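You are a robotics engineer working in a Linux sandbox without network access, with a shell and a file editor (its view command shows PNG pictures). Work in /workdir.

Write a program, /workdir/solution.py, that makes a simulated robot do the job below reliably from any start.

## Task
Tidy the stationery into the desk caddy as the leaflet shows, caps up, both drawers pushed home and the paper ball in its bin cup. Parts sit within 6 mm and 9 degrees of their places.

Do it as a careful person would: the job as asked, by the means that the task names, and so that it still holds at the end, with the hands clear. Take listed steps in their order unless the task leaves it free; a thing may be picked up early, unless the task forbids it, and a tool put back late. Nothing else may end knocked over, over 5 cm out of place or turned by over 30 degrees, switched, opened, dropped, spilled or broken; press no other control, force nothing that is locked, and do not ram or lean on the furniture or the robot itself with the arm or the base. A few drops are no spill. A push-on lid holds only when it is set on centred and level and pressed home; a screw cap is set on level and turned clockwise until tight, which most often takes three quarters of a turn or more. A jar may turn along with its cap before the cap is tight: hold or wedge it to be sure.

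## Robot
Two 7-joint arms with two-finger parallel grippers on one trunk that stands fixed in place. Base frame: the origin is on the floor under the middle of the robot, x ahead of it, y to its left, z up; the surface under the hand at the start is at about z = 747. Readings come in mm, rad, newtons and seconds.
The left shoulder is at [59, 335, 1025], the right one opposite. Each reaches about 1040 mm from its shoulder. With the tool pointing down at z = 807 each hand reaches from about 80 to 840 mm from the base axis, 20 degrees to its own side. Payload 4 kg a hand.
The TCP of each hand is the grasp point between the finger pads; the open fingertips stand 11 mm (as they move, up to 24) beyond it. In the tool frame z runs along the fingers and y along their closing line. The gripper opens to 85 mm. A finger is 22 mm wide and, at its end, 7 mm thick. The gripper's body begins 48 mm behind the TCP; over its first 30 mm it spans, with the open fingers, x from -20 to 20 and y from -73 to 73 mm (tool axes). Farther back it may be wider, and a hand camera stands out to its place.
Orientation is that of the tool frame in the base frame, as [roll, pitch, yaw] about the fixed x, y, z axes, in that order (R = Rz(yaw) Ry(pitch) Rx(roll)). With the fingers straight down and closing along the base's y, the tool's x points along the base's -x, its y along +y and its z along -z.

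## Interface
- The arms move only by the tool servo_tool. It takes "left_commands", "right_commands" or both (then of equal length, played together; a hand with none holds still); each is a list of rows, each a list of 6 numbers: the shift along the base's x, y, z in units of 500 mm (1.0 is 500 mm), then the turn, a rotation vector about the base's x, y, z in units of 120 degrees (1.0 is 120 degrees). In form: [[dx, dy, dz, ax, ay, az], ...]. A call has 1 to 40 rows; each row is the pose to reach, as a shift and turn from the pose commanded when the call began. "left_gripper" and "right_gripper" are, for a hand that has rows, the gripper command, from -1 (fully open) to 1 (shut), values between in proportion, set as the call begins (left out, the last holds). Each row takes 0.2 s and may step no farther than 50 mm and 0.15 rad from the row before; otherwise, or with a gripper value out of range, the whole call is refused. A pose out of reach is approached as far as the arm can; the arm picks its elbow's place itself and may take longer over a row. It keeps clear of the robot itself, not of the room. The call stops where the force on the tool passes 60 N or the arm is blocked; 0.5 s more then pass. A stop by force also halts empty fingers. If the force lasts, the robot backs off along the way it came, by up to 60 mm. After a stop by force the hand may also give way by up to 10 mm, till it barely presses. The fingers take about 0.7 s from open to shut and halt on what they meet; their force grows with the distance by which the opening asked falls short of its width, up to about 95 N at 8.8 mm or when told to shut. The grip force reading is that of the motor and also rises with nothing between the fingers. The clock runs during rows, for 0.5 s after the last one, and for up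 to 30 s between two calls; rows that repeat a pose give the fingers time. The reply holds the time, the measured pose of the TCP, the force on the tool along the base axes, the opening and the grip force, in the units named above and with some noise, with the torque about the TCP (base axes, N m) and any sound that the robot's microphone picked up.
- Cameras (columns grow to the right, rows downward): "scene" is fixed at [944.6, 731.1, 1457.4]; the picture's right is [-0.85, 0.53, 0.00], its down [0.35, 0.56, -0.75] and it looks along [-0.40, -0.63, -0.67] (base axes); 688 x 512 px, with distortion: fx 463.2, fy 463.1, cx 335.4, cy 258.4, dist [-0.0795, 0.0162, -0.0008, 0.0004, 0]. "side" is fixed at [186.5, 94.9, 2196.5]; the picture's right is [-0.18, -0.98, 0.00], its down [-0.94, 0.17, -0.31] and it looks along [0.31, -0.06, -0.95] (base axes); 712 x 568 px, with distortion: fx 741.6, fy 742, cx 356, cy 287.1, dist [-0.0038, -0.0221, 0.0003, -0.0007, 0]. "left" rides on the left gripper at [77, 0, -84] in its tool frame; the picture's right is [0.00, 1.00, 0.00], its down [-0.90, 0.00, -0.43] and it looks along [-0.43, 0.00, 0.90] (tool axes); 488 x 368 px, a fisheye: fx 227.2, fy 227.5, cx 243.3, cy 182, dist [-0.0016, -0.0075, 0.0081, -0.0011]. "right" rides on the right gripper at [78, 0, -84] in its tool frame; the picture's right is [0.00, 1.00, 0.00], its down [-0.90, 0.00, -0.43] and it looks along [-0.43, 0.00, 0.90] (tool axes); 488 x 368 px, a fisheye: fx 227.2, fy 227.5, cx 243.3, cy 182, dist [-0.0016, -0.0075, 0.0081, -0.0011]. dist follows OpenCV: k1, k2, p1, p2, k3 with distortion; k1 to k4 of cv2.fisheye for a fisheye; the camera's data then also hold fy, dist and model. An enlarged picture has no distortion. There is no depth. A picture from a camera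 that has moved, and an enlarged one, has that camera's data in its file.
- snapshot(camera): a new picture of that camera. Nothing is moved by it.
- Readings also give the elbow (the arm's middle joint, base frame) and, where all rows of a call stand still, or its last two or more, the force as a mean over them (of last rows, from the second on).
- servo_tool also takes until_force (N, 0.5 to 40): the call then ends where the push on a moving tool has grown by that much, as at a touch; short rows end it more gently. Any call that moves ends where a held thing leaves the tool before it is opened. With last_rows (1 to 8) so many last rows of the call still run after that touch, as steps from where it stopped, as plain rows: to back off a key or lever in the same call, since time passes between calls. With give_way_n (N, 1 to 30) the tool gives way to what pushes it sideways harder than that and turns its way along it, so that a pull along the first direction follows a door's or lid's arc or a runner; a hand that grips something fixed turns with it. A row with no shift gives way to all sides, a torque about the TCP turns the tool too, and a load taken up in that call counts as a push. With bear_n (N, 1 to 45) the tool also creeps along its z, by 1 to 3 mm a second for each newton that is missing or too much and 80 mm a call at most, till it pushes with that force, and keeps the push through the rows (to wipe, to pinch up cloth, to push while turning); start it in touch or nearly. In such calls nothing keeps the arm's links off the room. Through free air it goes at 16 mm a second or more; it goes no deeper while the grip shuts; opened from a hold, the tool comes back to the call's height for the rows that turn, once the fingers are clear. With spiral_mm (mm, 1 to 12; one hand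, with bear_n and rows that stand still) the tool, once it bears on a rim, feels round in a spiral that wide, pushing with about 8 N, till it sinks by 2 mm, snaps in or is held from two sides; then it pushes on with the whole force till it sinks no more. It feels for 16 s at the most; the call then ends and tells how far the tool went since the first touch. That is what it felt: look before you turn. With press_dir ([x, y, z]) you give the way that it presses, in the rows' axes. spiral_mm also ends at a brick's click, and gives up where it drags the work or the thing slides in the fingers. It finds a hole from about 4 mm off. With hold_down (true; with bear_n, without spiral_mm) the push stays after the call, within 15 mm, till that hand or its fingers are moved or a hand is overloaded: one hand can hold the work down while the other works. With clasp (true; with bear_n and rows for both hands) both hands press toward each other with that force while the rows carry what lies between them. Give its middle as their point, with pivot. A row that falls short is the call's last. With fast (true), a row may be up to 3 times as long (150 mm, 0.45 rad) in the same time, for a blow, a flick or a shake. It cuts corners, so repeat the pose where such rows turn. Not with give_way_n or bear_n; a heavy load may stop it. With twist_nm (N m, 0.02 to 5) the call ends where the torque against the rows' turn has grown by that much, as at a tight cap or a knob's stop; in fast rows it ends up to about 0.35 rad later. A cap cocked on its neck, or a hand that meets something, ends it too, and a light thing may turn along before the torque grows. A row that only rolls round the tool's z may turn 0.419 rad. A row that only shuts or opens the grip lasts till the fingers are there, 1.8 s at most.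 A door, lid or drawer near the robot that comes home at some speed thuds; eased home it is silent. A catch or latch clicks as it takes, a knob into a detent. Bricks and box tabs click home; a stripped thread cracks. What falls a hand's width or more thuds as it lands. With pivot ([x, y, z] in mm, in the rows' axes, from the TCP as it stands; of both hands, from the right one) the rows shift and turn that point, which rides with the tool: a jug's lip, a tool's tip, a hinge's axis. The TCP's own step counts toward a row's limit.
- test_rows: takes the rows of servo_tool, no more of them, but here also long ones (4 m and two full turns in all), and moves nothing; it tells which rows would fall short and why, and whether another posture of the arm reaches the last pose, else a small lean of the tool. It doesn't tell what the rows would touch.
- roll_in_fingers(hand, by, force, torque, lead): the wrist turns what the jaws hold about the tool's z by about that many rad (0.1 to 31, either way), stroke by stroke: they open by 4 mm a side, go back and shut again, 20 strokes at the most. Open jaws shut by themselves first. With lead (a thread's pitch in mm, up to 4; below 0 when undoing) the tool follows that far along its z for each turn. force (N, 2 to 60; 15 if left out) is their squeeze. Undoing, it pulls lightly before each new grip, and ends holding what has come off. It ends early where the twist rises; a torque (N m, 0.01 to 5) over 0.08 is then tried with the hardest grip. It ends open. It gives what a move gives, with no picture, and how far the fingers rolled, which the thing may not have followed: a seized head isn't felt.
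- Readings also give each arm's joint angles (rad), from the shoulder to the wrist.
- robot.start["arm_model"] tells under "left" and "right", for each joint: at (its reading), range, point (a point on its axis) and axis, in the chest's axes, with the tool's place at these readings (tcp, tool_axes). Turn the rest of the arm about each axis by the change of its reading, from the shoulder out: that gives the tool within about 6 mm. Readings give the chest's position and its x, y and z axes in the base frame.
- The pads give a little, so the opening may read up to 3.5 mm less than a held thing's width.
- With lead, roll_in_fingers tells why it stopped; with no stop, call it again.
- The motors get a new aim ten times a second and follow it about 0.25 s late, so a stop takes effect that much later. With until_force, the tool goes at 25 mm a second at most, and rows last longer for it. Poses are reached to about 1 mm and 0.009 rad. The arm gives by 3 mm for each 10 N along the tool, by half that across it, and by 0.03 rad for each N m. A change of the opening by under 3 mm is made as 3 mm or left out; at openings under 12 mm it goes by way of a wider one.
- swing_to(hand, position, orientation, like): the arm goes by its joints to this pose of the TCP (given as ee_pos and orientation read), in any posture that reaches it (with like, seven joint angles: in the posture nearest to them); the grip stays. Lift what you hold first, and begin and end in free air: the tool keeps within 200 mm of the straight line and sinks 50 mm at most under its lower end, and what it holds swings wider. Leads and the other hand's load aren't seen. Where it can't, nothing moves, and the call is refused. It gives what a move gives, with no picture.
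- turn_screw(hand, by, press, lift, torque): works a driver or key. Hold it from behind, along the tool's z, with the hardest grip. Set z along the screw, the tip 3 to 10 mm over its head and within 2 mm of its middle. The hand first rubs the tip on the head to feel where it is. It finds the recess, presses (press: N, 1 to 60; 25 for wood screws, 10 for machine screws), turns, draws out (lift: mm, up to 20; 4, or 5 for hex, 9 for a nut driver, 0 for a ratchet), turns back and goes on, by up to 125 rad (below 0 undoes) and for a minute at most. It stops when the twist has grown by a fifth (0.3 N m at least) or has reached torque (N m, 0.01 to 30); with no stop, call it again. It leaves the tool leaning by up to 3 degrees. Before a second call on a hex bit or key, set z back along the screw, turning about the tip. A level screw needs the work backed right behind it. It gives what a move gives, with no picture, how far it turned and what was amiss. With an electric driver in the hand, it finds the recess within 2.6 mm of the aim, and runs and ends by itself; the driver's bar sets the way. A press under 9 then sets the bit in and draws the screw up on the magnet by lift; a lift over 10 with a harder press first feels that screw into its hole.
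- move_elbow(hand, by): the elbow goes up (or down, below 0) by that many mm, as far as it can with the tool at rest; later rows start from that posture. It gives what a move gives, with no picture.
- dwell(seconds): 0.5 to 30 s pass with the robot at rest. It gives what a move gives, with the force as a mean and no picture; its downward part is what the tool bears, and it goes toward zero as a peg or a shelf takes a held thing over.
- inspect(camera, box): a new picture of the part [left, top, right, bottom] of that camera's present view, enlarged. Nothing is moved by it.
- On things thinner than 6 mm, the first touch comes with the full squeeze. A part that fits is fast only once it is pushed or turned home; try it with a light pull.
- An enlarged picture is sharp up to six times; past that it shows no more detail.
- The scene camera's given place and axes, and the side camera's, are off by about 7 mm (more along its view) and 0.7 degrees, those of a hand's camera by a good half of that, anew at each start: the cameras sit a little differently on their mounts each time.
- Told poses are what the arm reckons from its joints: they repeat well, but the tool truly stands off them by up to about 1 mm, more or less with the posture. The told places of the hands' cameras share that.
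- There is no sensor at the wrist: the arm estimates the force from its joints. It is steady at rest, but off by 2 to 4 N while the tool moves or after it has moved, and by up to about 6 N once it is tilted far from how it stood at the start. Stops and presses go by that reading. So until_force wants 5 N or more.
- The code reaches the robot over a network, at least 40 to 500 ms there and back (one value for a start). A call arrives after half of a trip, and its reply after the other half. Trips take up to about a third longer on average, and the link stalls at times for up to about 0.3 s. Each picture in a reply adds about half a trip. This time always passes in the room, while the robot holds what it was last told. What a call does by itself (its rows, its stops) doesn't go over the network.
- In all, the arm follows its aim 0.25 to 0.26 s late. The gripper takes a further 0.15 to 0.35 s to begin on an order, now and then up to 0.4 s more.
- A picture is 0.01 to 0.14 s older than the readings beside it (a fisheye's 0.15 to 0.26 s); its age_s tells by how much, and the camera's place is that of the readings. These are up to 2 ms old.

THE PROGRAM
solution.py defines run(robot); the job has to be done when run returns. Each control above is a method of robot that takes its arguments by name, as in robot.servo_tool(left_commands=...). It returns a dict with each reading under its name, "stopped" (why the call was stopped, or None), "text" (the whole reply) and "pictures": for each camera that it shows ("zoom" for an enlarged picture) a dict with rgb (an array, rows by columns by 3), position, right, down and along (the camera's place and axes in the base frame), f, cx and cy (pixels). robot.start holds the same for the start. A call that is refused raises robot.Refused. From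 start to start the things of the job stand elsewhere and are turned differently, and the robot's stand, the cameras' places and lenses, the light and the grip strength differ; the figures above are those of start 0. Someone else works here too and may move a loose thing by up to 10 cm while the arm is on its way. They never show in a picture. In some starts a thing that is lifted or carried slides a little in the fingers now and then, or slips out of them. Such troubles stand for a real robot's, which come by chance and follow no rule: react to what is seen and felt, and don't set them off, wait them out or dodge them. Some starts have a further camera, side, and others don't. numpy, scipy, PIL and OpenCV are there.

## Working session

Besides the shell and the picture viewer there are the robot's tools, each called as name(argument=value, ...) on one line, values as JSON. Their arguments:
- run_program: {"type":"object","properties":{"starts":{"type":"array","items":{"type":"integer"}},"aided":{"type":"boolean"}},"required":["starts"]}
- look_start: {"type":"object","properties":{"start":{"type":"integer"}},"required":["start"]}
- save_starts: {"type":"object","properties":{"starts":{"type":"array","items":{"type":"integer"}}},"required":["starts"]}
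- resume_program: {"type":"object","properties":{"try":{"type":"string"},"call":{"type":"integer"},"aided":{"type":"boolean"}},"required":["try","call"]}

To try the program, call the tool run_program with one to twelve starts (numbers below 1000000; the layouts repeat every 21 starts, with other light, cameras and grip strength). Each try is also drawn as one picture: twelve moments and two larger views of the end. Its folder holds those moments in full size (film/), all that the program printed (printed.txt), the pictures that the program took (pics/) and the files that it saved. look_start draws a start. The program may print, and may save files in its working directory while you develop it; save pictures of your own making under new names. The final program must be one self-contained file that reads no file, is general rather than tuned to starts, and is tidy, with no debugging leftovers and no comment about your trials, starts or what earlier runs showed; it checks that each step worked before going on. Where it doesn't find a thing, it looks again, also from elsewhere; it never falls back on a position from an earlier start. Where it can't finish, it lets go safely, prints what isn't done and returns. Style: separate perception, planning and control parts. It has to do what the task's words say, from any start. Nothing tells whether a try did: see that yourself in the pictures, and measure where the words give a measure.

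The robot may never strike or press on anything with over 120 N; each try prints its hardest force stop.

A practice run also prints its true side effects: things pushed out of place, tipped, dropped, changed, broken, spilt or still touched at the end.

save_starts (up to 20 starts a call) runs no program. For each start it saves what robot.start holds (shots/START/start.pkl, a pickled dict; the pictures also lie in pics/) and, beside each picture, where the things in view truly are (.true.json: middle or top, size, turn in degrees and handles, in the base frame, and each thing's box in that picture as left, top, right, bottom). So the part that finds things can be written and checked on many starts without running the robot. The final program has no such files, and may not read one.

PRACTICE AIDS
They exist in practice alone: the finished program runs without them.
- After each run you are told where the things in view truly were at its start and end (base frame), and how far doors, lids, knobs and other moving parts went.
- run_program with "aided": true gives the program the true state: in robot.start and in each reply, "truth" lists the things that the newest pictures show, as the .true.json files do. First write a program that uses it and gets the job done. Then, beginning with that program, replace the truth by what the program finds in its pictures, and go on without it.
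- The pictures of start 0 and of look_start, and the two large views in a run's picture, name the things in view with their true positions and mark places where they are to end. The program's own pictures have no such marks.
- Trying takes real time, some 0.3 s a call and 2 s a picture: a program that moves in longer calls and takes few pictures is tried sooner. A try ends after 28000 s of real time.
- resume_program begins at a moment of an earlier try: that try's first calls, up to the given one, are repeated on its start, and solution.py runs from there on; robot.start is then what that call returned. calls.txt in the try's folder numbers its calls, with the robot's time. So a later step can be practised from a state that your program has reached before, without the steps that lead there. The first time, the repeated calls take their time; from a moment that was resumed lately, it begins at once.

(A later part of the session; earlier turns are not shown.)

```bash
cd /workdir && cat src/30_fit.py src/32_search.py
```

```text
# ======================================================================================
# Perception
# ======================================================================================

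# Hue (degrees), saturation and brightness of each colour against the desk's white, with soft limits.
COLOURS = {"green": ((112, 160), (0.33, 1), (0.15, 9)), "teal": ((162, 208), (0.35, 1), (0.15, 9)),
           "blue": ((220, 255), (0.33, 1), (0.15, 9)), "pink": ((-48, 0), (0.22, 0.55), (0.3, 9)),
           "red": ((-22, 15), (0.42, 1), (0.15, 9)), "red hinge": ((-22, 15), (0.42, 1), (0.3, 9)),
           "orange": ((10, 36), (0.5, 1), (0.3, 9)), "yellow": ((41, 70), (0.38, 1), (0.25, 9)),
           "beige": ((24, 62), (0.13, 0.38), (0.3, 9)), "dark": (None, (-1, 0.33), (-1, 0.58)),
           "pale": (None, (-1, 0.16), (0.55, 9)), "grey": (None, (-1, 0.18), (0.36, 9)),
           "crumpled": (None, (-1, 0.18), (0.5, 9)),
           "band": (None, (-1, 0.36), (-1, 0.48)), "steel": (None, (-1, 0.42), (-1, 0.6))}


def within(values, limits, softness):
    return np.clip(np.minimum(values - limits[0], limits[1] - values) / softness + 0.5, 0, 1)


def told_pose(reading, side):
    return frame(Rotation.from_euler("xyz", reading[side + "_orientation"]).as_matrix(), reading[side + "_ee_pos"])


def camera_pose(picture):
    axes = np.array([picture[axis] for axis in ("right", "down", "along")]).T
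    return frame(Rotation.from_matrix(axes).as_matrix(), picture["position"])


class Camera(Unknown):
    """A hand camera: its pose is the error of its mount, in the tool's axes."""

    white = np.full(3, 128, np.float32)


class View:
    """An enlarged picture of a hand camera. The mount's error and the arm's correct its told pose."""

    def __init__(self, picture, tool, camera, balls, distance):
        self.image = cv2.GaussianBlur(picture["rgb"].astype(np.float32), (0, 0), 0.7)
        self.size = np.array(self.image.shape[1::-1])
        self.focal, self.centre = picture["f"], np.array([picture["cx"], picture["cy"]])
        self.told = camera_pose(picture)
        self.tool, self.camera, self.balls = tool, camera, balls
        self.error = Unknown()
        grey = self.image.mean(-1)
        self.grain = max(0.15, 1.5 * np.median(np.abs(grey[:, 2:] - grey[:, :-2])))
        self.shrink = min(1.0, 1.1 * distance / self.focal)
        self._likeness = {}

    @property
    def pose(self):
        axes = self.tool[:3, :3]
        pose = frame(axes @ self.camera.pose[:3, :3] @ axes.T @ self.told[:3, :3],
                     self.told[:3, 3] + axes @ self.camera.pose[:3, 3])
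        return frame(self.error.pose[:3, :3] @ pose[:3, :3], pose[:3, 3] + self.error.pose[:3, 3])

    @property
    def eye(self):
        return self.pose[:3, 3]

    def project(self, points):
        """Pixels and depths of points (..., 3)."""
        pose = self.pose
        local = (points - pose[:3, 3]) @ pose[:3, :3]
        depth = np.maximum(local[..., 2], 1e-3)
        return self.centre + self.focal * local[..., :2] / depth[..., None], depth

    def rays(self, pixels):
        return unit(np.c_[(pixels - self.centre) / self.focal, np.ones(len(pixels))]) @ self.pose[:3, :3].T

    def inside(self, pixels, border=3):
        u, v = pixels[..., 0], pixels[..., 1]
        return (u > border) & (v > border) & (u < self.size[0] - 1 - border) & (v < self.size[1] - 1 - border)

    def sample(self, pixels):
        """The picture's colours at pixels (n, m, 2)."""
        return cv2.remap(self.image, pixels.astype(np.float32), None, cv2.INTER_LINEAR, borderMode=cv2.BORDER_REPLICATE)

    def shows(self, points, solids):
        """Which points lie in the picture with neither the robot nor one of the solids before them."""
        seen = self.inside(self.project(points)[0])
        seen[seen] = ~balls_hide(self.balls, points[seen], self.eye)
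        seen[seen] = ~solids.hides(points[seen], self.eye)
        return seen

    @cached_property
    def small(self):
        """The picture at about a pixel to the millimetre, with the desk's white as 1."""
        small = cv2.resize(self.image, None, fx=self.shrink, fy=self.shrink, interpolation=cv2.INTER_AREA)
        small /= self.camera.white
        return small / np.clip(np.percentile(small.mean(-1), 75), 0.75, 1.4)

    @cached_property
    def slopes(self):
        """How clearly an edge runs through each small pixel, and the direction of its normal."""
        level = np.log(self.small + 0.15)
        dx, dy = cv2.Sobel(level, -1, 1, 0) / 8, cv2.Sobel(level, -1, 0, 1) / 8
        xx, yy, xy = np.mean(dx * dx, -1), np.mean(dy * dy, -1), np.mean(dx * dy, -1)
        steep = np.sqrt(xx + yy)
        steep -= cv2.blur(cv2.erode(steep, np.ones((7, 7))), (5, 5))
        return np.clip((steep - 1.5 * np.median(steep)) / 0.022, 0, 1), 0.5 * np.arctan2(2 * xy, xx - yy)

    @cached_property
    def edges(self):
        """For each of eight directions of a normal, how near an edge lies to each small pixel (0 to 255)."""
        clear, normal = self.slopes
        maps = []
        for direction in np.arange(8) * np.pi / 8:
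            along = cv2.blur(clear * np.clip(np.cos(2 * (normal - direction)), 0, 1) ** 2, (3, 3))
            spread = cv2.GaussianBlur(cv2.dilate(along, np.ones((3, 3))), (0, 0), 1.6)
            maps.append(np.clip(400 * (spread - 0.5 * cv2.blur(spread, (17, 17))), 0, 255).astype(np.uint8))
        return np.array(maps)

    def likeness(self, colour):
        """How like that colour each small pixel is (0 to 255)."""
        if colour not in self._likeness:
            hue, saturation, value = cv2.split(cv2.cvtColor(self.small, cv2.COLOR_RGB2HSV))
            hues, saturations, values = COLOURS[colour]
            like = within(saturation, saturations, 0.08) * within(value, values, 0.14)
            if hues:
                like *= within((hue - np.mean(hues) + 180) % 360 - 180 + np.mean(hues), hues, 10)
            if colour == "crumpled":
                like *= within(cv2.blur(self.slopes[0], (7, 7)), (0.2, 9), 0.3)
            self._likeness[colour] = (255 * like).astype(np.uint8)
        return self._likeness[colour]

    def read(self, maps, points, *layer):
        """The share that a small map holds where points appear, and which of them are in the picture."""
        pixels = self.project(points)[0]
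        small = ((pixels + 0.5) * self.shrink).clip(0, np.array(maps.shape[:-3:-1]) - 1).astype(int)
        seen = self.inside(pixels)
        return maps[(*layer, small[..., 1], small[..., 0])] * seen / 255, seen


def balls_hide(balls, points, eye):
    """Which points have one of the balls (x, y, z, radius) between themselves and the eye."""
    balls = balls[np.linalg.norm(balls[:, :3] - eye, axis=1) > balls[:, 3] + 12]
    way, centres = points - eye, balls[:, :3] - eye
    length = np.linalg.norm(way, axis=1, keepdims=True)
    ahead = way / length @ centres.T
    at = np.clip(ahead, 0, length)
    return (np.sum(centres ** 2, 1) - 2 * at * ahead + at ** 2 < (balls[:, 3] + 1.0) ** 2).any(1)


def outline(edges, eye):
    """Where edge points show from an eye (..., 1, 3) in their own frame, and how much each counts."""
    points, along, first, second, radius = edges[:, :3], edges[:, 3:6], edges[:, 6:9], edges[:, 9:12], edges[:, 12:]
    distance = np.linalg.norm(eye - points, axis=-1, keepdims=True)
    sight = (eye - points) / distance
    a, b = np.sum(first * sight, -1, keepdims=True), np.sum(second * sight, -1, keepdims=True)
    all_round, crease = ~first.any(-1, keepdims=True), a * b > 0
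    out = np.where(crease, first + second, np.abs(b) * first + np.abs(a) * second)
    out = unit(np.where(all_round, unit(np.cross(along, sight)) + radius / distance * sight, out))
    weight = np.where(crease, np.clip(1 - radius / 1.2, 0, 1), 1.0) * (all_round | (np.maximum(a, b) > 0.12))
    return points + radius * out, weight[..., 0] * (np.abs(np.sum(along * sight, -1)) < 0.96)


class Match:
    """The picture's edges found beside a thing's edge points in one view, up to `reach` pixels off."""

    PEAKS = 3

    def __init__(self, thing, view, others, reach):
        self.thing, self.view = thing, view
        points, weight = outline(thing.shape.edges, apply(inverse(thing.pose), [view.eye]) / thing.scale)
        world = apply(thing.pose, points * thing.scale)
        lifted = world + 0.8 * unit(view.eye - world)
        keep = weight > 0
        self.facing = weight.sum()
        keep[keep] = view.shows(lifted[keep], others + thing.screen(-0.9))
        self.points, self.weight = points[keep], weight[keep]
        self.pixels, depth = view.project(world[keep])
        self.fineness = view.focal / depth
        ahead = world[keep] + thing.shape.edges[keep, 3:6] @ thing.pose[:3, :3].T
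        tangent = unit(view.project(ahead)[0] - self.pixels)
        self.normal = tangent[:, ::-1] * [1, -1]
        self.offsets, self.strength = np.zeros((2, len(depth), self.PEAKS))
        if len(depth):
            self._search(tangent, int(np.ceil(reach)) + 2)

    def _search(self, tangent, reach):
        line = self.pixels[:, None] + np.arange(-reach - 1, reach + 2)[:, None] * self.normal[:, None]
        profile = sum(self.view.sample(line + side * tangent[:, None]) for side in (-3, -1, 1, 3)) / 4
        slope = np.sqrt(np.mean((profile[:, 2:] - profile[:, :-2]) ** 2, -1))
        before, here, after = slope[:, :-2], slope[:, 1:-1], slope[:, 2:]
        ground = ndimage.minimum_filter1d(slope, 9)[:, 1:-1]
        height = np.where((here > before) & (here >= after), here - 0.5 * ground, 0)
        place = np.arange(1 - reach, reach) + 0.5 * (after - before) / np.maximum(2 * here - before - after, 1e-6)
        level = height ** 2 / (height ** 2 + (2.5 * self.view.grain + 1) ** 2)
        level *= (height / np.maximum(height.max(1, keepdims=True), 1e-6)) ** 0.3
        best = np.argsort(-level * np.exp(-0.7 * (place / reach).clip(-1, 1) ** 2), 1)[:, :self.PEAKS]
        self.strength = np.take_along_axis(level, best, 1)
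        self.offsets = np.take_along_axis(place, best, 1) * (self.strength > 0)

    def pull(self, width):
        """World points, how far in pixels each should move along its normal, and with what weight."""
        world = apply(self.thing.pose, self.points * self.thing.scale)
        moved = np.sum((self.view.project(world)[0] - self.pixels) * self.normal, 1)
        miss = self.offsets - moved[:, None]
        belief = self.strength * np.exp(-0.5 * (miss / width) ** 2)
        total = belief.sum(1)
        return world, np.sum(belief * miss, 1) / (total + 1e-9), self.weight * total / (total + 0.25)

    def effects(self, world):
        """For each unknown, how many pixels the points move along their normals as it changes."""
        view, pose = self.view, self.view.pose
        local = (world - pose[:3, 3]) @ pose[:3, :3]
        inward = -np.sum(self.normal * local[:, :2], 1) / local[:, 2]
        gradient = np.c_[self.normal, inward] @ pose[:3, :3].T * (view.focal / local[:, 2:])
        lever = world - self.thing.pose[:3, 3]
        spin, none = np.cross(world - pose[:3, 3], gradient), np.zeros(len(world))
        yield self.thing, np.c_[gradient, np.cross(lever, gradient), np.sum(lever * gradient, 1)]
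        yield view.error, -np.c_[gradient, spin, none]
        yield view.camera, -np.c_[gradient @ view.tool[:3, :3], spin @ view.tool[:3, :3], none]

    def support(self):
        """The weight of the edge points that lie on an edge of the picture, and of all of them."""
        width = np.maximum(1.0, self.thing.shape.slack * self.fineness)[:, None]
        near = self.strength * np.exp(-0.5 * (self.offsets / width) ** 2)
        return np.array([np.sum(self.weight * near.max(1, initial=0)), self.weight.sum()])


def doubt(shift=0.0, tilt=0.0, scale=0.0, axes=np.eye(3)):
    """Likely changes of an unknown: mm along and degrees about the given axes, and a share of its size."""
    matrix = np.zeros((7, 7))
    matrix[:3, :3], matrix[3:6, 3:6], matrix[6, 6] = axes * shift, axes * np.radians(tilt), scale
    return matrix[:, matrix.any(0)]


def fresh_errors(views, shift=0.4, tilt=0.04):
    """Forgets what fits have made of the arm's error in each view, and gives the doubts about it."""
    for view in views:
        view.error = Unknown()
    return {view.error: doubt(shift, tilt) for view in views}


def matches(things, views, others, reach):
    """Each thing matched in each view that shows it, with how many pixels an edge may be off."""
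    for thing in things:
        blockers = sum((other.solids(1.0) for other in things if other is not thing), others)
        for view in views:
            fineness = view.focal / max(view.project(thing.middle)[1], 60)
            width = max(0.7, fineness * max(0.5 * reach, thing.shape.slack / 2))
            match = Match(thing, view, blockers, min(2.5 * width, 60))
            if len(match.points) > 3:
                yield match, width


def fit(things, views, doubts, others, reaches=(4, 2, 1, 0.5)):
    """Moves the unknowns in `doubts` until the things' edges lie on those in the views.

    Edges are sought within each of `reaches` (mm) in turn; `others` are the solids that may hide them.
    """
    columns, count = {}, 0
    for unknown, likely in doubts.items():
        columns[unknown] = slice(count, count + likely.shape[1])
        count += likely.shape[1]
    change = np.zeros(count)
    for reach in reaches:
        found = list(matches(things, views, others, reach))
        for _ in range(4):
            normal, target = np.eye(count), -change
            for match, width in found:
                world, miss, weight = match.pull(width)
                rows = np.zeros((len(world), count))
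                for unknown, block in match.effects(world):
                    if unknown in doubts:
                        rows[:, columns[unknown]] = block @ doubts[unknown]
                weight = weight / (0.5 + width ** 2 + (0.4 * match.fineness) ** 2)
                normal += rows.T @ (rows * weight[:, None])
                target = target + rows.T @ (weight * miss)
            step = np.linalg.solve(normal, target)
            change += step
            for unknown, likely in doubts.items():
                move = likely @ step[columns[unknown]]
                unknown.pose, unknown.scale = nudged(unknown.pose, move[:6]), unknown.scale * (1 + move[6])


def support(thing, views, others):
    """The share of a thing's edges that the views bear out."""
    found, sought = sum((match.support() for match, _ in matches([thing], views, others, 1.2)), np.array([0.0, 4.0]))
    return found / sought


def grade(thing, views, others):
    """How well the views bear out both the edges and the colours of a thing (0 to 1)."""
    points = apply(thing.pose, thing.shape.patches[:, :3] * thing.scale)
    normals = thing.shape.patches[:, 3:] @ thing.pose[:3, :3].T
    tally = {colour: np.zeros(2) for colour in thing.shape.colours}
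    for view in views:
        seen = np.sum(normals * unit(view.eye - points), 1) > 0.25
        seen[seen] = view.shows((points + 0.6 * normals)[seen], others + thing.screen(-0.3))
        for colour in tally:
            like, _ = view.read(view.likeness(colour), points[seen & (thing.shape.colours == colour)])
            tally[colour] += like.sum(), len(like)
    like, count = np.array(list(tally.values())).T
    trust = count / (count + 2) / np.where(count < 0.3 * count.max(), 2, 1)
    colours = np.sum(trust * like / np.maximum(count, 1)) / max(trust.sum(), 0.3)
    return support(thing, views, others) * (0.3 + 0.7 * colours)
def agreement(thing, poses, shifts, views):
    """Roughly how well the views agree with the thing at each of the poses moved by each of the shifts."""
    shape, scale = thing.shape, thing.scale
    edges = shape.edges[::len(shape.edges) // 130 + 1]
    sums = np.zeros((4, len(poses), len(shifts)))
    for view in views:
        eyes = apply(inverse(poses), [view.eye - shifts.mean(0)]) / scale
        points, weight = outline(edges, eyes)
        order = np.argsort(-weight, 1)[:, :np.count_nonzero(weight, 1).max()]
        points, weight = np.take_along_axis(points, order[..., None], 1), np.take_along_axis(weight, order, 1)
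        world = apply(poses, points * scale)
        middle = world + shifts.mean(0)
        ahead = edges[order, 3:6] @ np.swapaxes(poses[:, :3, :3], 1, 2)
        tangent = view.project(middle + ahead)[0] - view.project(middle)[0]
        direction = np.rint(np.arctan2(tangent[..., 0], -tangent[..., 1]) * 8 / np.pi).astype(int) % 8
        near, seen = view.read(view.edges, world[:, None] + shifts[:, None], direction[:, None])
        sums[:2] += np.sum(near * weight[:, None], -1), np.sum(seen * weight[:, None], -1) + 0.1 * weight.sum(1)[:, None]
        for colour in set(shape.colours):
            patches = shape.patches[shape.colours == colour]
            patches = patches[::len(patches) // 40 + 1]
            facing = np.sum(patches[:, 3:] * unit(eyes - patches[:, :3]), -1)[:, None] > 0.25
            like, seen = view.read(view.likeness(colour), apply(poses, patches[:, :3] * scale)[:, None] + shifts[:, None])
            sums[2:] += np.sum(like * facing, -1), np.sum(seen * facing, -1)
    return sums[0] / (sums[1] + 1) * sums[2] / (sums[3] + 1)


def promising(thing, spots, views, others):
    """Which of the spots have the thing's colour and some edges about them in the views that show them."""
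    names, counts = np.unique(thing.shape.colours, return_counts=True)
    votes, voters = np.zeros((2, len(spots)))
    across = int(np.ptp(thing.shape.solids.bounds(), axis=0).min() * 0.5) + 12
    for view in views:
        like = cv2.blur(cv2.dilate(view.likeness(names[counts.argmax()]), np.ones((9, 9))), (across, across))
        busy = cv2.blur(view.slopes[0], (across + 16, across + 16))
        sign, seen = view.read(np.uint8(255) * ((like > 50) & (busy > 0.05)), spots)
        seen[seen] = view.shows(spots[seen], others)
        votes += sign * seen
        voters += seen
    return votes > 0.6 * voters


def sightings(thing, views, others, low, high, level, ups):
    """The likeliest poses, best first, for the thing resting on a level top between two corners."""
    step = 4.0 + thing.radius / 50
    scored = []
    for up in ups:
        upright = abs(up[2]) > 0.9
        count = 1 if upright and thing.kind.turns == ROUND else int(np.clip(1.2 * thing.radius, 36, 90))
        poses = thing.resting(up, np.arange(count) * 2 * np.pi / count)
        height = thing.shape.solids.placed(poses[0], thing.scale).bounds()[1][2]
        lift = EZ * min(0.6 * height, 50)
        spots = grid(np.arange(low[0], high[0], step), np.arange(low[1], high[1], step), [level])
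        spots = spots[promising(thing, spots + lift, views, others)]
        keys = spots[:, :2] // (12 * step)
        for key in np.unique(keys, axis=0):
            shifts = spots[np.all(keys == key, 1)]
            scores = agreement(thing, poses, shifts, best_views(shifts.mean(0) + lift, views, others))
            scored += peaks(scores, poses, shifts)
    return distinct(thing, best_first(scored))


def best_first(scored):
    return sorted(scored, key=lambda entry: -entry[0])


def peaks(scores, poses, shifts):
    """Score and pose for the best shift of each pose, and for the best pose at each of the better shifts."""
    pairs = {*enumerate(scores.argmax(1)), *((scores[:, j].argmax(), j) for j in np.argsort(-scores.max(0))[:30])}
    return [(scores[i, j], shifted(poses[i], shifts[j])) for i, j in sorted(pairs)]


def slips(thing, tool, views):
    """The likeliest poses, best first, for a held thing that has slid or turned between the pads."""
    spins = frame(turn(EY, np.radians(np.arange(-90, 91, 5))))
    poses = tool @ spins @ inverse(tool) @ thing.pose
    shifts = grid(np.arange(-28, 29, 4), [0], np.arange(-28, 29, 4)) @ tool[:3, :3].T
    return distinct(thing, best_first(peaks(agreement(thing, poses, shifts, views), poses, shifts)), (6, 8), 4)


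def shoves(thing, views):
    """The likeliest poses, best first, for a resting thing that has shifted or turned a little."""
    poses = frame(turn(EZ, np.radians(np.arange(-20, 21, 5))), thing.middle) @ shifted(thing.pose, -thing.middle)
    shifts = grid(np.arange(-24, 25, 3), np.arange(-24, 25, 3), [0])
    return distinct(thing, best_first(peaks(agreement(thing, poses, shifts, views), poses, shifts)), (6, 8), 3)


def best_views(point, views, others, count=3):
    """The views that show a point nearest to their middle."""
    showing = [view for view in views if view.shows(point[None], others)[0]]
    return sorted(showing, key=lambda view: np.abs(view.project(point)[0] - view.size / 2).max())[:count]


def likeness_gap(thing, first, second):
    """How far two poses of a thing are apart (mm, degrees), turns that look alike aside."""
    middle = [thing.shape.centre * thing.scale]
    distance = np.linalg.norm(apply(first, middle) - apply(second, middle))
    if thing.kind.turns == ROUND:
        return distance, np.degrees(np.arccos(np.clip(first[:3, 2] @ second[:3, 2], -1, 1)))
    return distance, min(gap(first @ twin, second)[1] for twin in thing.kind.twins)


def distinct(thing, ranked, apart=(14, 25), count=6):
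    """The best of the scored poses that differ from one another by so many mm or degrees."""
    kept = []
    for score, pose in ranked[:400]:
        if score < 0.5 * ranked[0][0] or len(kept) == count:
            break
        if all(np.any(np.greater(likeness_gap(thing, pose, other), apart)) for other in kept):
            kept.append(pose)
    return kept


def common_points(views):
    """Points in the room that two neighbouring views both show."""
    sift, points = cv2.SIFT_create(1500, contrastThreshold=0.02), []
    marks = [sift.detectAndCompute(view.image.mean(-1).astype(np.uint8), None) for view in views]
    for (a, (spots_a, codes_a)), (b, (spots_b, codes_b)) in itertools.combinations(zip(views, marks), 2):
        base = b.eye - a.eye
        if not 60 < np.linalg.norm(base) < 260 or min(len(spots_a), len(spots_b)) < 8:
            continue
        pairs = [m for m, n in cv2.BFMatcher().knnMatch(codes_a, codes_b, 2) if m.distance < 0.8 * n.distance]
        first = a.rays(np.reshape([spots_a[m.queryIdx].pt for m in pairs], (-1, 2)))
        second = b.rays(np.reshape([spots_b[m.trainIdx].pt for m in pairs], (-1, 2)))
        across = np.cross(first, second)
        reach = np.sum(np.cross(base, second) * across, 1) / (np.sum(across ** 2, 1) + 1e-9)
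        met = (np.abs(unit(across) @ base) < 6) & (reach > 120) & (reach < 900)
        points += list((a.eye + reach[:, None] * first)[met])
    return np.reshape(points, (-1, 3))


def find_leaflet(views, level):
    """The leaflet's leaning board, with the stand behind it, as a solid; None if no such board shows."""
    points = common_points(views)
    points = points[(points[:, 2] > level + 15) & (points[:, 2] < level + 330)]
    board, rng = points[:0], np.random.default_rng(0)
    for _ in range(600 if len(points) > 12 else 0):
        a, b, c = points[rng.choice(len(points), 3, replace=False)]
        normal = unit(np.cross(b - a, c - a))
        on = points[np.abs((points - a) @ normal) < 5]
        if 0.2 < abs(normal[2]) < 0.85 and len(on) > len(board):
            board = on
    if len(board) < 25:
        return None
    centre = board.mean(0)
    normal = np.linalg.svd(board - centre, full_matrices=False)[2][2]
    normal *= np.sign(normal[2])
    along = unit(np.cross(EZ, normal))
    up = np.cross(normal, along)
    places = np.sort((board - centre) @ along)
    run = max(np.split(places, np.flatnonzero(np.diff(places) > 60) + 1), key=len)
    margin = max(30, (430 - np.ptp(run)) / 1.5)
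    foot, top = (level + np.array([0, 295]) - centre[2]) / up[2]
    slab = block((run[0] - margin, foot - 10, -180), (run[-1] + margin, top, 4))
    return slab.placed(frame(np.c_[along, up, normal], centre))
```

```bash
cd /workdir && cat src/40_arm.py src/42_grips.py src/46_route.py
```

```text
# ======================================================================================
# Planning
# ======================================================================================

def fingertip(width):
    """How far the fingertips stand beyond the TCP at an opening."""
    return 57.5 * np.sqrt(1 - ((np.asarray(width) / 2 - 5.7) / 57.5) ** 2) - 33.0


# Balls (x, y, z, radius) of a finger, from the middle of its pad's end, and of the hand, in the tool's frame.
FINGER = np.r_[as_balls(grid((-10.5, 10.5), (0.5, 7), [-0.5]), 0.5),
               as_balls(grid((-7.25, 0, 7.25), [3.75], np.arange(-3.75, -35, -7.5)), 3.75),
               as_balls(grid([0], [7.5], (-13, -23, -33)), 7), as_balls(grid((-6, 6), [12], [-44]), 11)]
HAND = np.array([(0, 0, -69, 22), (0, -22, -90, 23), (0, 22, -90, 23), (-41, 0, -93, 21), (-41, 0, -112, 21),
                 (0, 0, -122, 42), (0, 0, -160, 42), (0, 0, -200, 44), (48, 0, -116, 20), (58, -26, -157, 33),
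                 (58, 26, -157, 33), (0, 0, -250, 54), (78, 0, -99, 26), (0, 0, -309, 66)], float)
LOWEST = [0, 2, -2, -1]


def hand_balls(width):
    """Balls (..., n, 4) that cover a hand at the given openings, in the tool's frame."""
    width = np.minimum(width, 85.0)[..., None, None]
    pad = width / 2 * np.array([0, 1, 0, 0]) + fingertip(width) * np.array([0, 0, 1, 0])
    knuckle, hinge = pad + (0, 17, -53, 16), (0, 46, -79, 17) + width * np.array([0, 0.156, 0, 0])
    links = [knuckle + share * (hinge - knuckle) for share in (0, 0.33, 0.67, 1)]
    struts = [(1 - share) * (pad + (x, 9, -46, 9)) + share * np.array([x, 14, -58, 10])
              for x in (-11, 11) for share in (0, 0.5)]
    finger = np.concatenate([pad + FINGER, *links, *struts], -2)
    return np.concatenate([finger, finger * (1, -1, 1, 1), np.broadcast_to(HAND, width.shape[:-2] + HAND.shape)], -2)


class Arm:
    """Kinematics of one arm: a ball-jointed shoulder and wrist with an elbow between them."""

    SWIVELS = np.radians([-40, -20, 0, 20, 40, 60])    # of the elbow, outward from straight up

    def __init__(self, side, start):
        model = start["arm_model"][side]
        chest = frame(np.array(start["chest axes"]).T, start["chest position"])
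        self.side = side
        self.outward = 1 if side == "left" else -1
        self.low, self.high = np.array(model["range"]).T
        self.points = apply(chest, model["point"])
        self.axes = unit(np.array(model["axis"]) @ chest[:3, :3].T)
        tool_axes = Rotation.from_matrix(np.array(model["tool_axes"]).T).as_matrix()
        self.tool = chest @ frame(tool_axes, model["tcp"])
        self.tool, self.points, self.axes = self.forward(-np.array(model["at"]))
        self.signs = np.sign(self.axes[:, 1] + self.axes[:, 2])
        self.shoulder = self.points[1]
        self.upper, self.fore = np.diff(self.points[[1, 3, 5], 2])
        self.hand = self.tool[2, 3] - self.points[5, 2]
        self.reach = self.upper + self.fore - 6
        self.camera = inverse(told_pose(start, side)) @ camera_pose(start["pictures"][side])

    def forward(self, joints):
        """Tool pose, and a point and the direction of each joint's axis, for joints (..., 7)."""
        joints = np.asarray(joints, float)
        rotation = np.broadcast_to(np.eye(3), joints.shape[:-1] + (3, 3))
        origin = np.zeros(joints.shape[:-1] + (3,))
        points, axes = [], []
        for i, (point, axis) in enumerate(zip(self.points, self.axes)):
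            points.append(origin + rotation @ point)
            axes.append(rotation @ axis)
            rotation = rotation @ turn(axis, joints[..., i])
            origin = points[-1] - rotation @ point
        return frame(rotation, origin) @ self.tool, np.stack(points, -2), np.stack(axes, -2)

    def wrist(self, tools):
        return tools[..., :3, 3] - self.hand * tools[..., :3, 2]

    def postures(self, tools):
        """Nearly exact joint angles (n, postures, 7) for tool poses (n, 4, 4), and what each costs."""
        line = self.wrist(tools) - self.shoulder
        span = np.linalg.norm(line, axis=-1)
        along = line / span[:, None]
        up = unit(EZ - along * along[:, 2:])
        out = np.cross(up, along) * self.outward
        ahead = np.minimum((span ** 2 + self.upper ** 2 - self.fore ** 2) / (2 * span), self.upper - 1e-3)
        radius = np.sqrt(self.upper ** 2 - ahead ** 2)
        swivel = self.SWIVELS[:, None]
        elbow = (along * ahead[:, None])[:, None] + radius[:, None, None] * (
            up[:, None] * np.cos(swivel) + out[:, None] * np.sin(swivel))
        upper, fore = unit(elbow), unit(line[:, None] - elbow)
        hinge = unit(np.cross(upper, fore))
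        bend = np.arccos(np.clip(np.sum(upper * fore, -1), -1, 1))
        shoulder = np.stack([np.cross(hinge, upper), hinge, upper], -1)
        wrist = np.stack([np.cross(hinge, fore), hinge, fore], -2) @ (tools[:, None, :3, :3] @ self.tool[:3, :3].T)
        inner = np.concatenate([self._ball(shoulder, 1), bend[..., None]], -1)
        joints = np.concatenate([np.concatenate([inner, self._ball(wrist, b)], -1) for b in (1, -1)], 1) * self.signs
        cost = self.strain(joints) + np.tile(0.6 * (self.SWIVELS - 0.2) ** 2, 2)
        cost[span > self.reach] = np.inf
        return joints, cost

    @staticmethod
    def _ball(rotation, sign):
        """The z, y, z angles of a ball joint."""
        return np.stack([np.arctan2(sign * rotation[..., 1, 2], sign * rotation[..., 0, 2]),
                         sign * np.arccos(np.clip(rotation[..., 2, 2], -1, 1)),
                         np.arctan2(sign * rotation[..., 2, 1], -sign * rotation[..., 2, 0])], -1)

    def strain(self, joints):
        """How awkward postures are: near a limit, stretched, with a straight wrist or a twisted shoulder."""
        room = np.minimum(joints - self.low, self.high - joints)
        cost = np.sum(4 * np.clip(0.5 - room, 0, None) ** 2, -1)
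        cost += 8 * np.clip(0.35 - np.abs(joints[..., 5]), 0, None) ** 2
        cost += 4 * np.clip(0.75 - joints[..., 3], 0, None) ** 2
        cost += 0.3 * np.sum(np.clip(np.abs(joints[..., [0, 2, 4]]) - 1.5, 0, None) ** 2, -1)
        return np.where(room.min(-1) > 0.14, cost, np.inf)

    def solve(self, tools, joints, rounds=6):
        """Joint angles near `joints` that reach `tools` exactly, and whether they do within the limits."""
        joints = np.array(joints, float)
        for _ in range(rounds):
            now, points, axes = self.forward(joints)
            spin = Rotation.from_matrix((tools[..., :3, :3] @ np.swapaxes(now[..., :3, :3], -1, -2)).reshape(-1, 3, 3))
            miss = np.concatenate([(tools[..., :3, 3] - now[..., :3, 3]) / 300,
                                   spin.as_rotvec().reshape(joints.shape[:-1] + (3,))], -1)
            slope = np.concatenate([np.cross(axes, now[..., None, :3, 3] - points) / 300, axes], -1)
            normal = np.swapaxes(slope, -1, -2) @ slope + 1e-4 * np.eye(6)
            joints += np.clip((slope @ np.linalg.solve(normal, miss[..., None]))[..., 0], -0.4, 0.4)
        room = np.minimum(joints - self.low, self.high - joints).min(-1)
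        return joints, (np.abs(miss).max(-1) < 0.003) & (room > 0.06)

    def link_balls(self, joints):
        """The tool's pose and balls over the forearm and the outer half of the upper arm."""
        tool, points, _ = self.forward(joints)
        shoulder, elbow, wrist = (points[..., i:i + 1, :] for i in (1, 3, 5))
        shares = np.linspace(0, 0.8, 5)[:, None]
        return tool, as_balls(np.concatenate([elbow + 0.7 * shares[1:] * (shoulder - elbow),
                                              elbow + shares * (wrist - elbow)], -2), 64.0)

    def balls(self, joints, load):
        """Balls over the whole arm; `load` are those that ride with the tool."""
        tool, links = self.link_balls(joints)
        return np.concatenate([carried(tool, load), links], -2)

    def solids(self, joints, width):
        """The arm as a few coarse solids, for the other arm to keep clear of."""
        tool, points, _ = self.forward(joints)
        half = width / 2 + 9
        solids = (block((-11, -half, -25), (11, half, fingertip(width))) + block((-20, -72, -100), (20, 72, -25))
                  + block((-55, -50, -185), (96, 50, -82)) + block((-52, -52, -360), (52, 52, -185), True)).placed(tool)
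        for start, end in ((points[1], points[3]), (points[3], points[5])):
            link = block((-58, -58, -50), (58, 58, np.linalg.norm(end - start) + 50), True)
            solids += link.placed(frame(aligning(EZ, end - start), start))
        return solids
GAP = 5.0          # between a pad and the part while the fingers come and go
BACK_OFF = 55.0    # of the open hand along its fingers, before and after a grip
CUP_WALL = 12.0    # the room between the pads that the cup's curved wall needs


@dataclass
class Grips:
    """Ways to hold a part: the tool's poses in the part's frame, the widths held and what each costs."""
    tools: np.ndarray
    widths: np.ndarray
    costs: np.ndarray

    def __add__(self, other):
        return Grips(np.r_[self.tools, other.tools], np.r_[self.widths, other.widths], np.r_[self.costs, other.costs])


def pinch_grips(part, axis, low, high):
    """Tool pose, width and cost of each sound grip that closes along an axis on the part between two corners."""
    solids, centre = part.shape.bulk.placed(np.eye(4), part.scale), part.shape.centre * part.scale
    corners = np.array(solids.bounds())
    low, high = np.maximum(corners[0], np.multiply(low, part.scale)), np.minimum(corners[1], np.multiply(high, part.scale))
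    points = grid(*([0] if along else np.linspace(a + 0.4, b - 0.4, int((b - a) / 1.6) + 2)
                    for a, b, along in zip(low, high, axis)))
    first, last = low @ axis, high @ axis
    enter, leave = np.clip(solids.spans(points + first * axis, points + last * axis), 0, 1) * (last - first) + first
    near, far = np.where(enter < leave, enter, np.inf).min(0), np.where(enter < leave, leave, -np.inf).max(0)
    points, near, far = points[near < far], near[near < far], far[near < far]
    for forward in turn(axis, np.radians(np.arange(0, 360, 15))) @ np.roll(axis, 1):
        side = np.cross(axis, forward)
        u, v = points @ side, points @ forward
        moving = np.abs(forward) > 0.1
        limit = np.where(forward > 0, corners[1], -corners[0])[moving] - 2.0 - 11 * np.abs(side[moving])
        count = int(max(np.ptp(u) - 14, 0) / 9) // 2 * 2 + 1
        for across in (u.min() + u.max()) / 2 + np.linspace(-1, 1, count) * (count > 1) * (np.ptp(u) / 2 - 6):
            strip = np.abs(u - across) < 11
            deepest = np.min((limit - across * (side * np.sign(forward))[moving]) / np.abs(forward[moving]))
            for tip in np.unique(np.minimum(v[strip].min() + np.array([11, 16, 24, 36]), deepest)):
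                under = strip & (v < tip) & (v > tip - 37)
                if under.sum() < 8:
                    continue
                left, right = near[under].min(), far[under].max()
                touch = points[under & (near < left + 0.4) & (far > right - 0.4)]
                if len(touch) < 10 or not 8 < right - left < 66:
                    continue
                bearing = touch.mean(0)
                spread = np.sqrt(np.sum(np.var(touch, 0)))
                lever = np.linalg.norm(np.cross(centre - bearing, axis))
                margin = min(tip - bearing @ forward, 13 - abs(bearing @ side - across))
                cost = (1.5 + 0.05 * lever) / spread + 0.25 * max(6 - margin, 0)
                position = across * side + (tip - fingertip(right - left)) * forward + (left + right) / 2 * axis
                yield frame(np.c_[side, axis, forward], position), right - left, cost


def all_grips(part):
    """The grips on a part with which nothing but the pads touches it, with the camera on either side."""
    found = [grip for axis, box in part.kind.pinches for grip in pinch_grips(part, axis, *box) if grip[2] < 1.8]
    tools, widths, costs = (np.array(column) for column in zip(*found))
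    both = Grips(tools, widths, costs) + Grips(tools @ frame(turn(EZ, np.pi)), widths, costs)
    solids = part.shape.bulk.placed(np.eye(4), part.scale)
    free = solids.clearance(carried(both.tools, hand_balls(both.widths + 3)), 2).min(-1) > 0.9
    free &= solids.clearance(carried(both.tools, hand_balls(both.widths + 2 * GAP)), 2).min(-1) > 0.9
    return Grips(both.tools[free], both.widths[free], both.costs[free])


def pushes(drawer):
    """Tool poses, in a drawer's frame, at which the shut fingers just touch the end of its knob."""
    solids = drawer.shape.solids.placed(np.eye(4), drawer.scale)
    choices = grid(np.arange(0, 360, 30), (0, 15, 22, 30, 45, 60), np.arange(0, 360, 30), (16, 27))
    choices = choices[(choices[:, 1] > 0) | (choices[:, 0] == 0)]
    axes = Rotation.from_euler("ZYZ", choices[:, :3], degrees=True).as_matrix() @ turn(EX, np.pi)
    pads = (choices[:, 3:] * EZ - 90 * EY) * drawer.scale
    tools = frame(axes, pads - (fingertip(0) - 6) * axes[:, :, 2])[axes[:, 1, 2] > -0.4]
    balls = hand_balls(0.0)
    for _ in range(8):
        clearances = solids.clearance(carried(tools, balls))
        tools = shifted(tools, clearances.min(-1)[:, None] * EY)
    touching = np.take_along_axis(carried(tools, balls), clearances.argmin(-1)[:, None, None], 1)[:, 0]
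    on_knob = (np.abs(touching[:, 0]) < 4.5) & (touching[:, 1] < -52 * drawer.scale)
    return tools[(clearances.min(-1) < 0.2) & on_knob]


def cup_grips(caddy):
    """Tool poses, in the caddy's frame, that pinch the wall of its cup."""
    spin, lean, roll = np.radians(grid(np.arange(0, 360, 30), (-30, -15, 0, 15, 30), (0, 180))).T
    axes = turn(EZ, spin) @ turn(EY, lean) @ turn(EX, np.pi) @ turn(EZ, roll)
    return frame(axes, (np.r_[CUP, 94] + 40.3 * turn(EZ, spin)[:, :, 1]) * caddy.scale)
class Router:
    """Finds ways through free air, in joint space, for one arm and the balls that ride with its tool."""

    MARGIN = 20.0
    LEVERS = np.array([700, 750, 450, 550, 300, 380, 130])    # mm that the hand may move for a radian

    def __init__(self, arm, load, solids, level):
        self.arm, self.load, self.solids, self.level = arm, load, solids, level

    def _room(self, balls):
        return np.minimum(self.solids.clearance(balls, self.MARGIN + 1), balls[..., 2] - balls[..., 3] - self.level).min(-1)

    def room(self, joints):
        return self._room(self.arm.balls(joints, self.load))

    def hand_room(self, tools):
        return self._room(carried(tools, self.load))

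    @classmethod
    def length(cls, first, second):
        return np.linalg.norm((second - first) * cls.LEVERS, axis=-1)

    def gate(self, tool):
        """The pose straight above the tool's at which free air begins, or as near to that as is safe."""
        rises = np.arange(0, 121, 10.0)
        rooms = self.hand_room(shifted(np.broadcast_to(tool, (len(rises), 4, 4)), rises[:, None] * EZ))
        passable = np.minimum.accumulate(rooms) > min(rooms[0], 3.0) - 0.5
        return shifted(tool, rises[np.argmax(np.minimum(rooms, self.MARGIN) * passable - 0.02 * rises)] * EZ)

    def vias(self, start, goal, count, spread):
        """Postures in free air round the straight way, most of them higher and nearer to the shoulder."""
        rng = np.random.default_rng(count)
        joints = start + rng.uniform(-0.3, 1.3, (count, 1)).clip(0, 1) * (goal - start)
        joints += rng.normal(0, spread, joints.shape) * rng.random((count, 1))
        tools = self.arm.forward(joints)[0]
        inward = unit((self.arm.shoulder - tools[:, :3, 3]) * (1, 1, 0))
        shifts = rng.random((count, 1)) ** 2 * 200 * inward + rng.uniform(20, 260, (count, 1)) * EZ
        joints = self.arm.solve(shifted(tools, shifts), joints, 4)[0]
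        joints = joints[np.isfinite(self.arm.strain(joints)) & (joints[:, 3] > 0.3)]
        return joints[self.room(joints) > self.MARGIN]

    def route(self, start, goal):
        """The postures to pass from start to goal, the goal last; None if no way is found."""
        ends = np.array([start, goal])
        end_rooms = self.room(ends)

        def free(first, second):
            joints = np.linspace(first, second, int(self.length(first, second) / 16) + 3)
            near_ends = np.min(end_rooms - 1 + 0.1 * self.length(joints[:, None], ends), 1)
            need = np.minimum(near_ends, self.MARGIN - 1)
            return all(np.all(self.room(joints[pick]) > need[pick]) for pick in (slice(2, None, 5), slice(None)))

        if free(start, goal):
            return [goal]
        for count, spread in ((40, 0.1), (120, 0.9)):
            nodes = np.r_[ends, self.vias(start, goal, count, spread)]
            lengths = self.length(nodes[:, None], nodes) + 60
            known = np.zeros(lengths.shape, bool)
            for _ in range(3 * count):
                before = dijkstra(lengths, indices=1, return_predecessors=True)[1]
                if before[0] < 0:
                    break
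                path = [0]
                while path[-1] != 1:
                    path.append(before[path[-1]])
                for a, b in zip(path, path[1:]):
                    if not known[a, b] and not free(nodes[a], nodes[b]):
                        lengths[a, b] = lengths[b, a] = np.inf
                        break
                    known[a, b] = known[b, a] = True
                else:
                    return list(nodes[path[1:]])
        return None


SIGHT = turn(EY, np.radians(-6)) @ EZ     # the middle of what a hand camera sees past its fingers


def viewpoints(arm, centre, distances):
    """Tool poses (eyes, rolls, 4, 4) from which the arm's camera looks at a point, and those eyes."""
    azimuth, elevation, distance = grid(np.radians(np.arange(0, 360, 15)), np.radians((15, 28, 42, 57, 72, 85)), distances).T
    axes = turn(EZ, azimuth) @ turn(EY, -np.pi / 2 - elevation)
    eyes = centre - distance[:, None] * axes[:, :, 2]
    axes = axes[:, None] @ turn(EZ, np.radians(np.arange(0, 360, 45))) @ aligning(SIGHT, EZ)
    return frame(axes, eyes[:, None] - axes @ arm.camera[:3, 3]), eyes


def unlike(views, centre):
    """A wish for sights (unit vectors from a point to an eye) that differ from those of earlier views."""
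    earlier = np.reshape([unit(view.eye - centre) for view in views], (-1, 3))
    return lambda sights: 3 * np.clip(1 - np.arccos(np.abs(sights @ earlier.T).clip(0, 1)) / 1.1, 0, 1).max(1, initial=0)


def along_axis(axis, elevation):
    """A wish for sights from either end of a level axis, that many degrees above it."""
    level = unit(axis * (1, 1, 0))
    best = np.cos(np.radians(elevation)) * np.array([level, -level]) + np.sin(np.radians(elevation)) * EZ
    return lambda sights: 5 * (1 - np.max(sights @ best.T, 1))


def from_above(wish):
    return lambda sights: wish(sights) / 2 + 6 * (1 - sights[:, 2])


def across_grip(tool, own_sight):
    """A wish for the sights that tell most beside the holding hand's own: low, and along the line of the pads."""
    return lambda sights: along_axis(tool[:3, 1], 30)(sights) / 2 + 2 * (sights @ unit(own_sight)) ** 2
```

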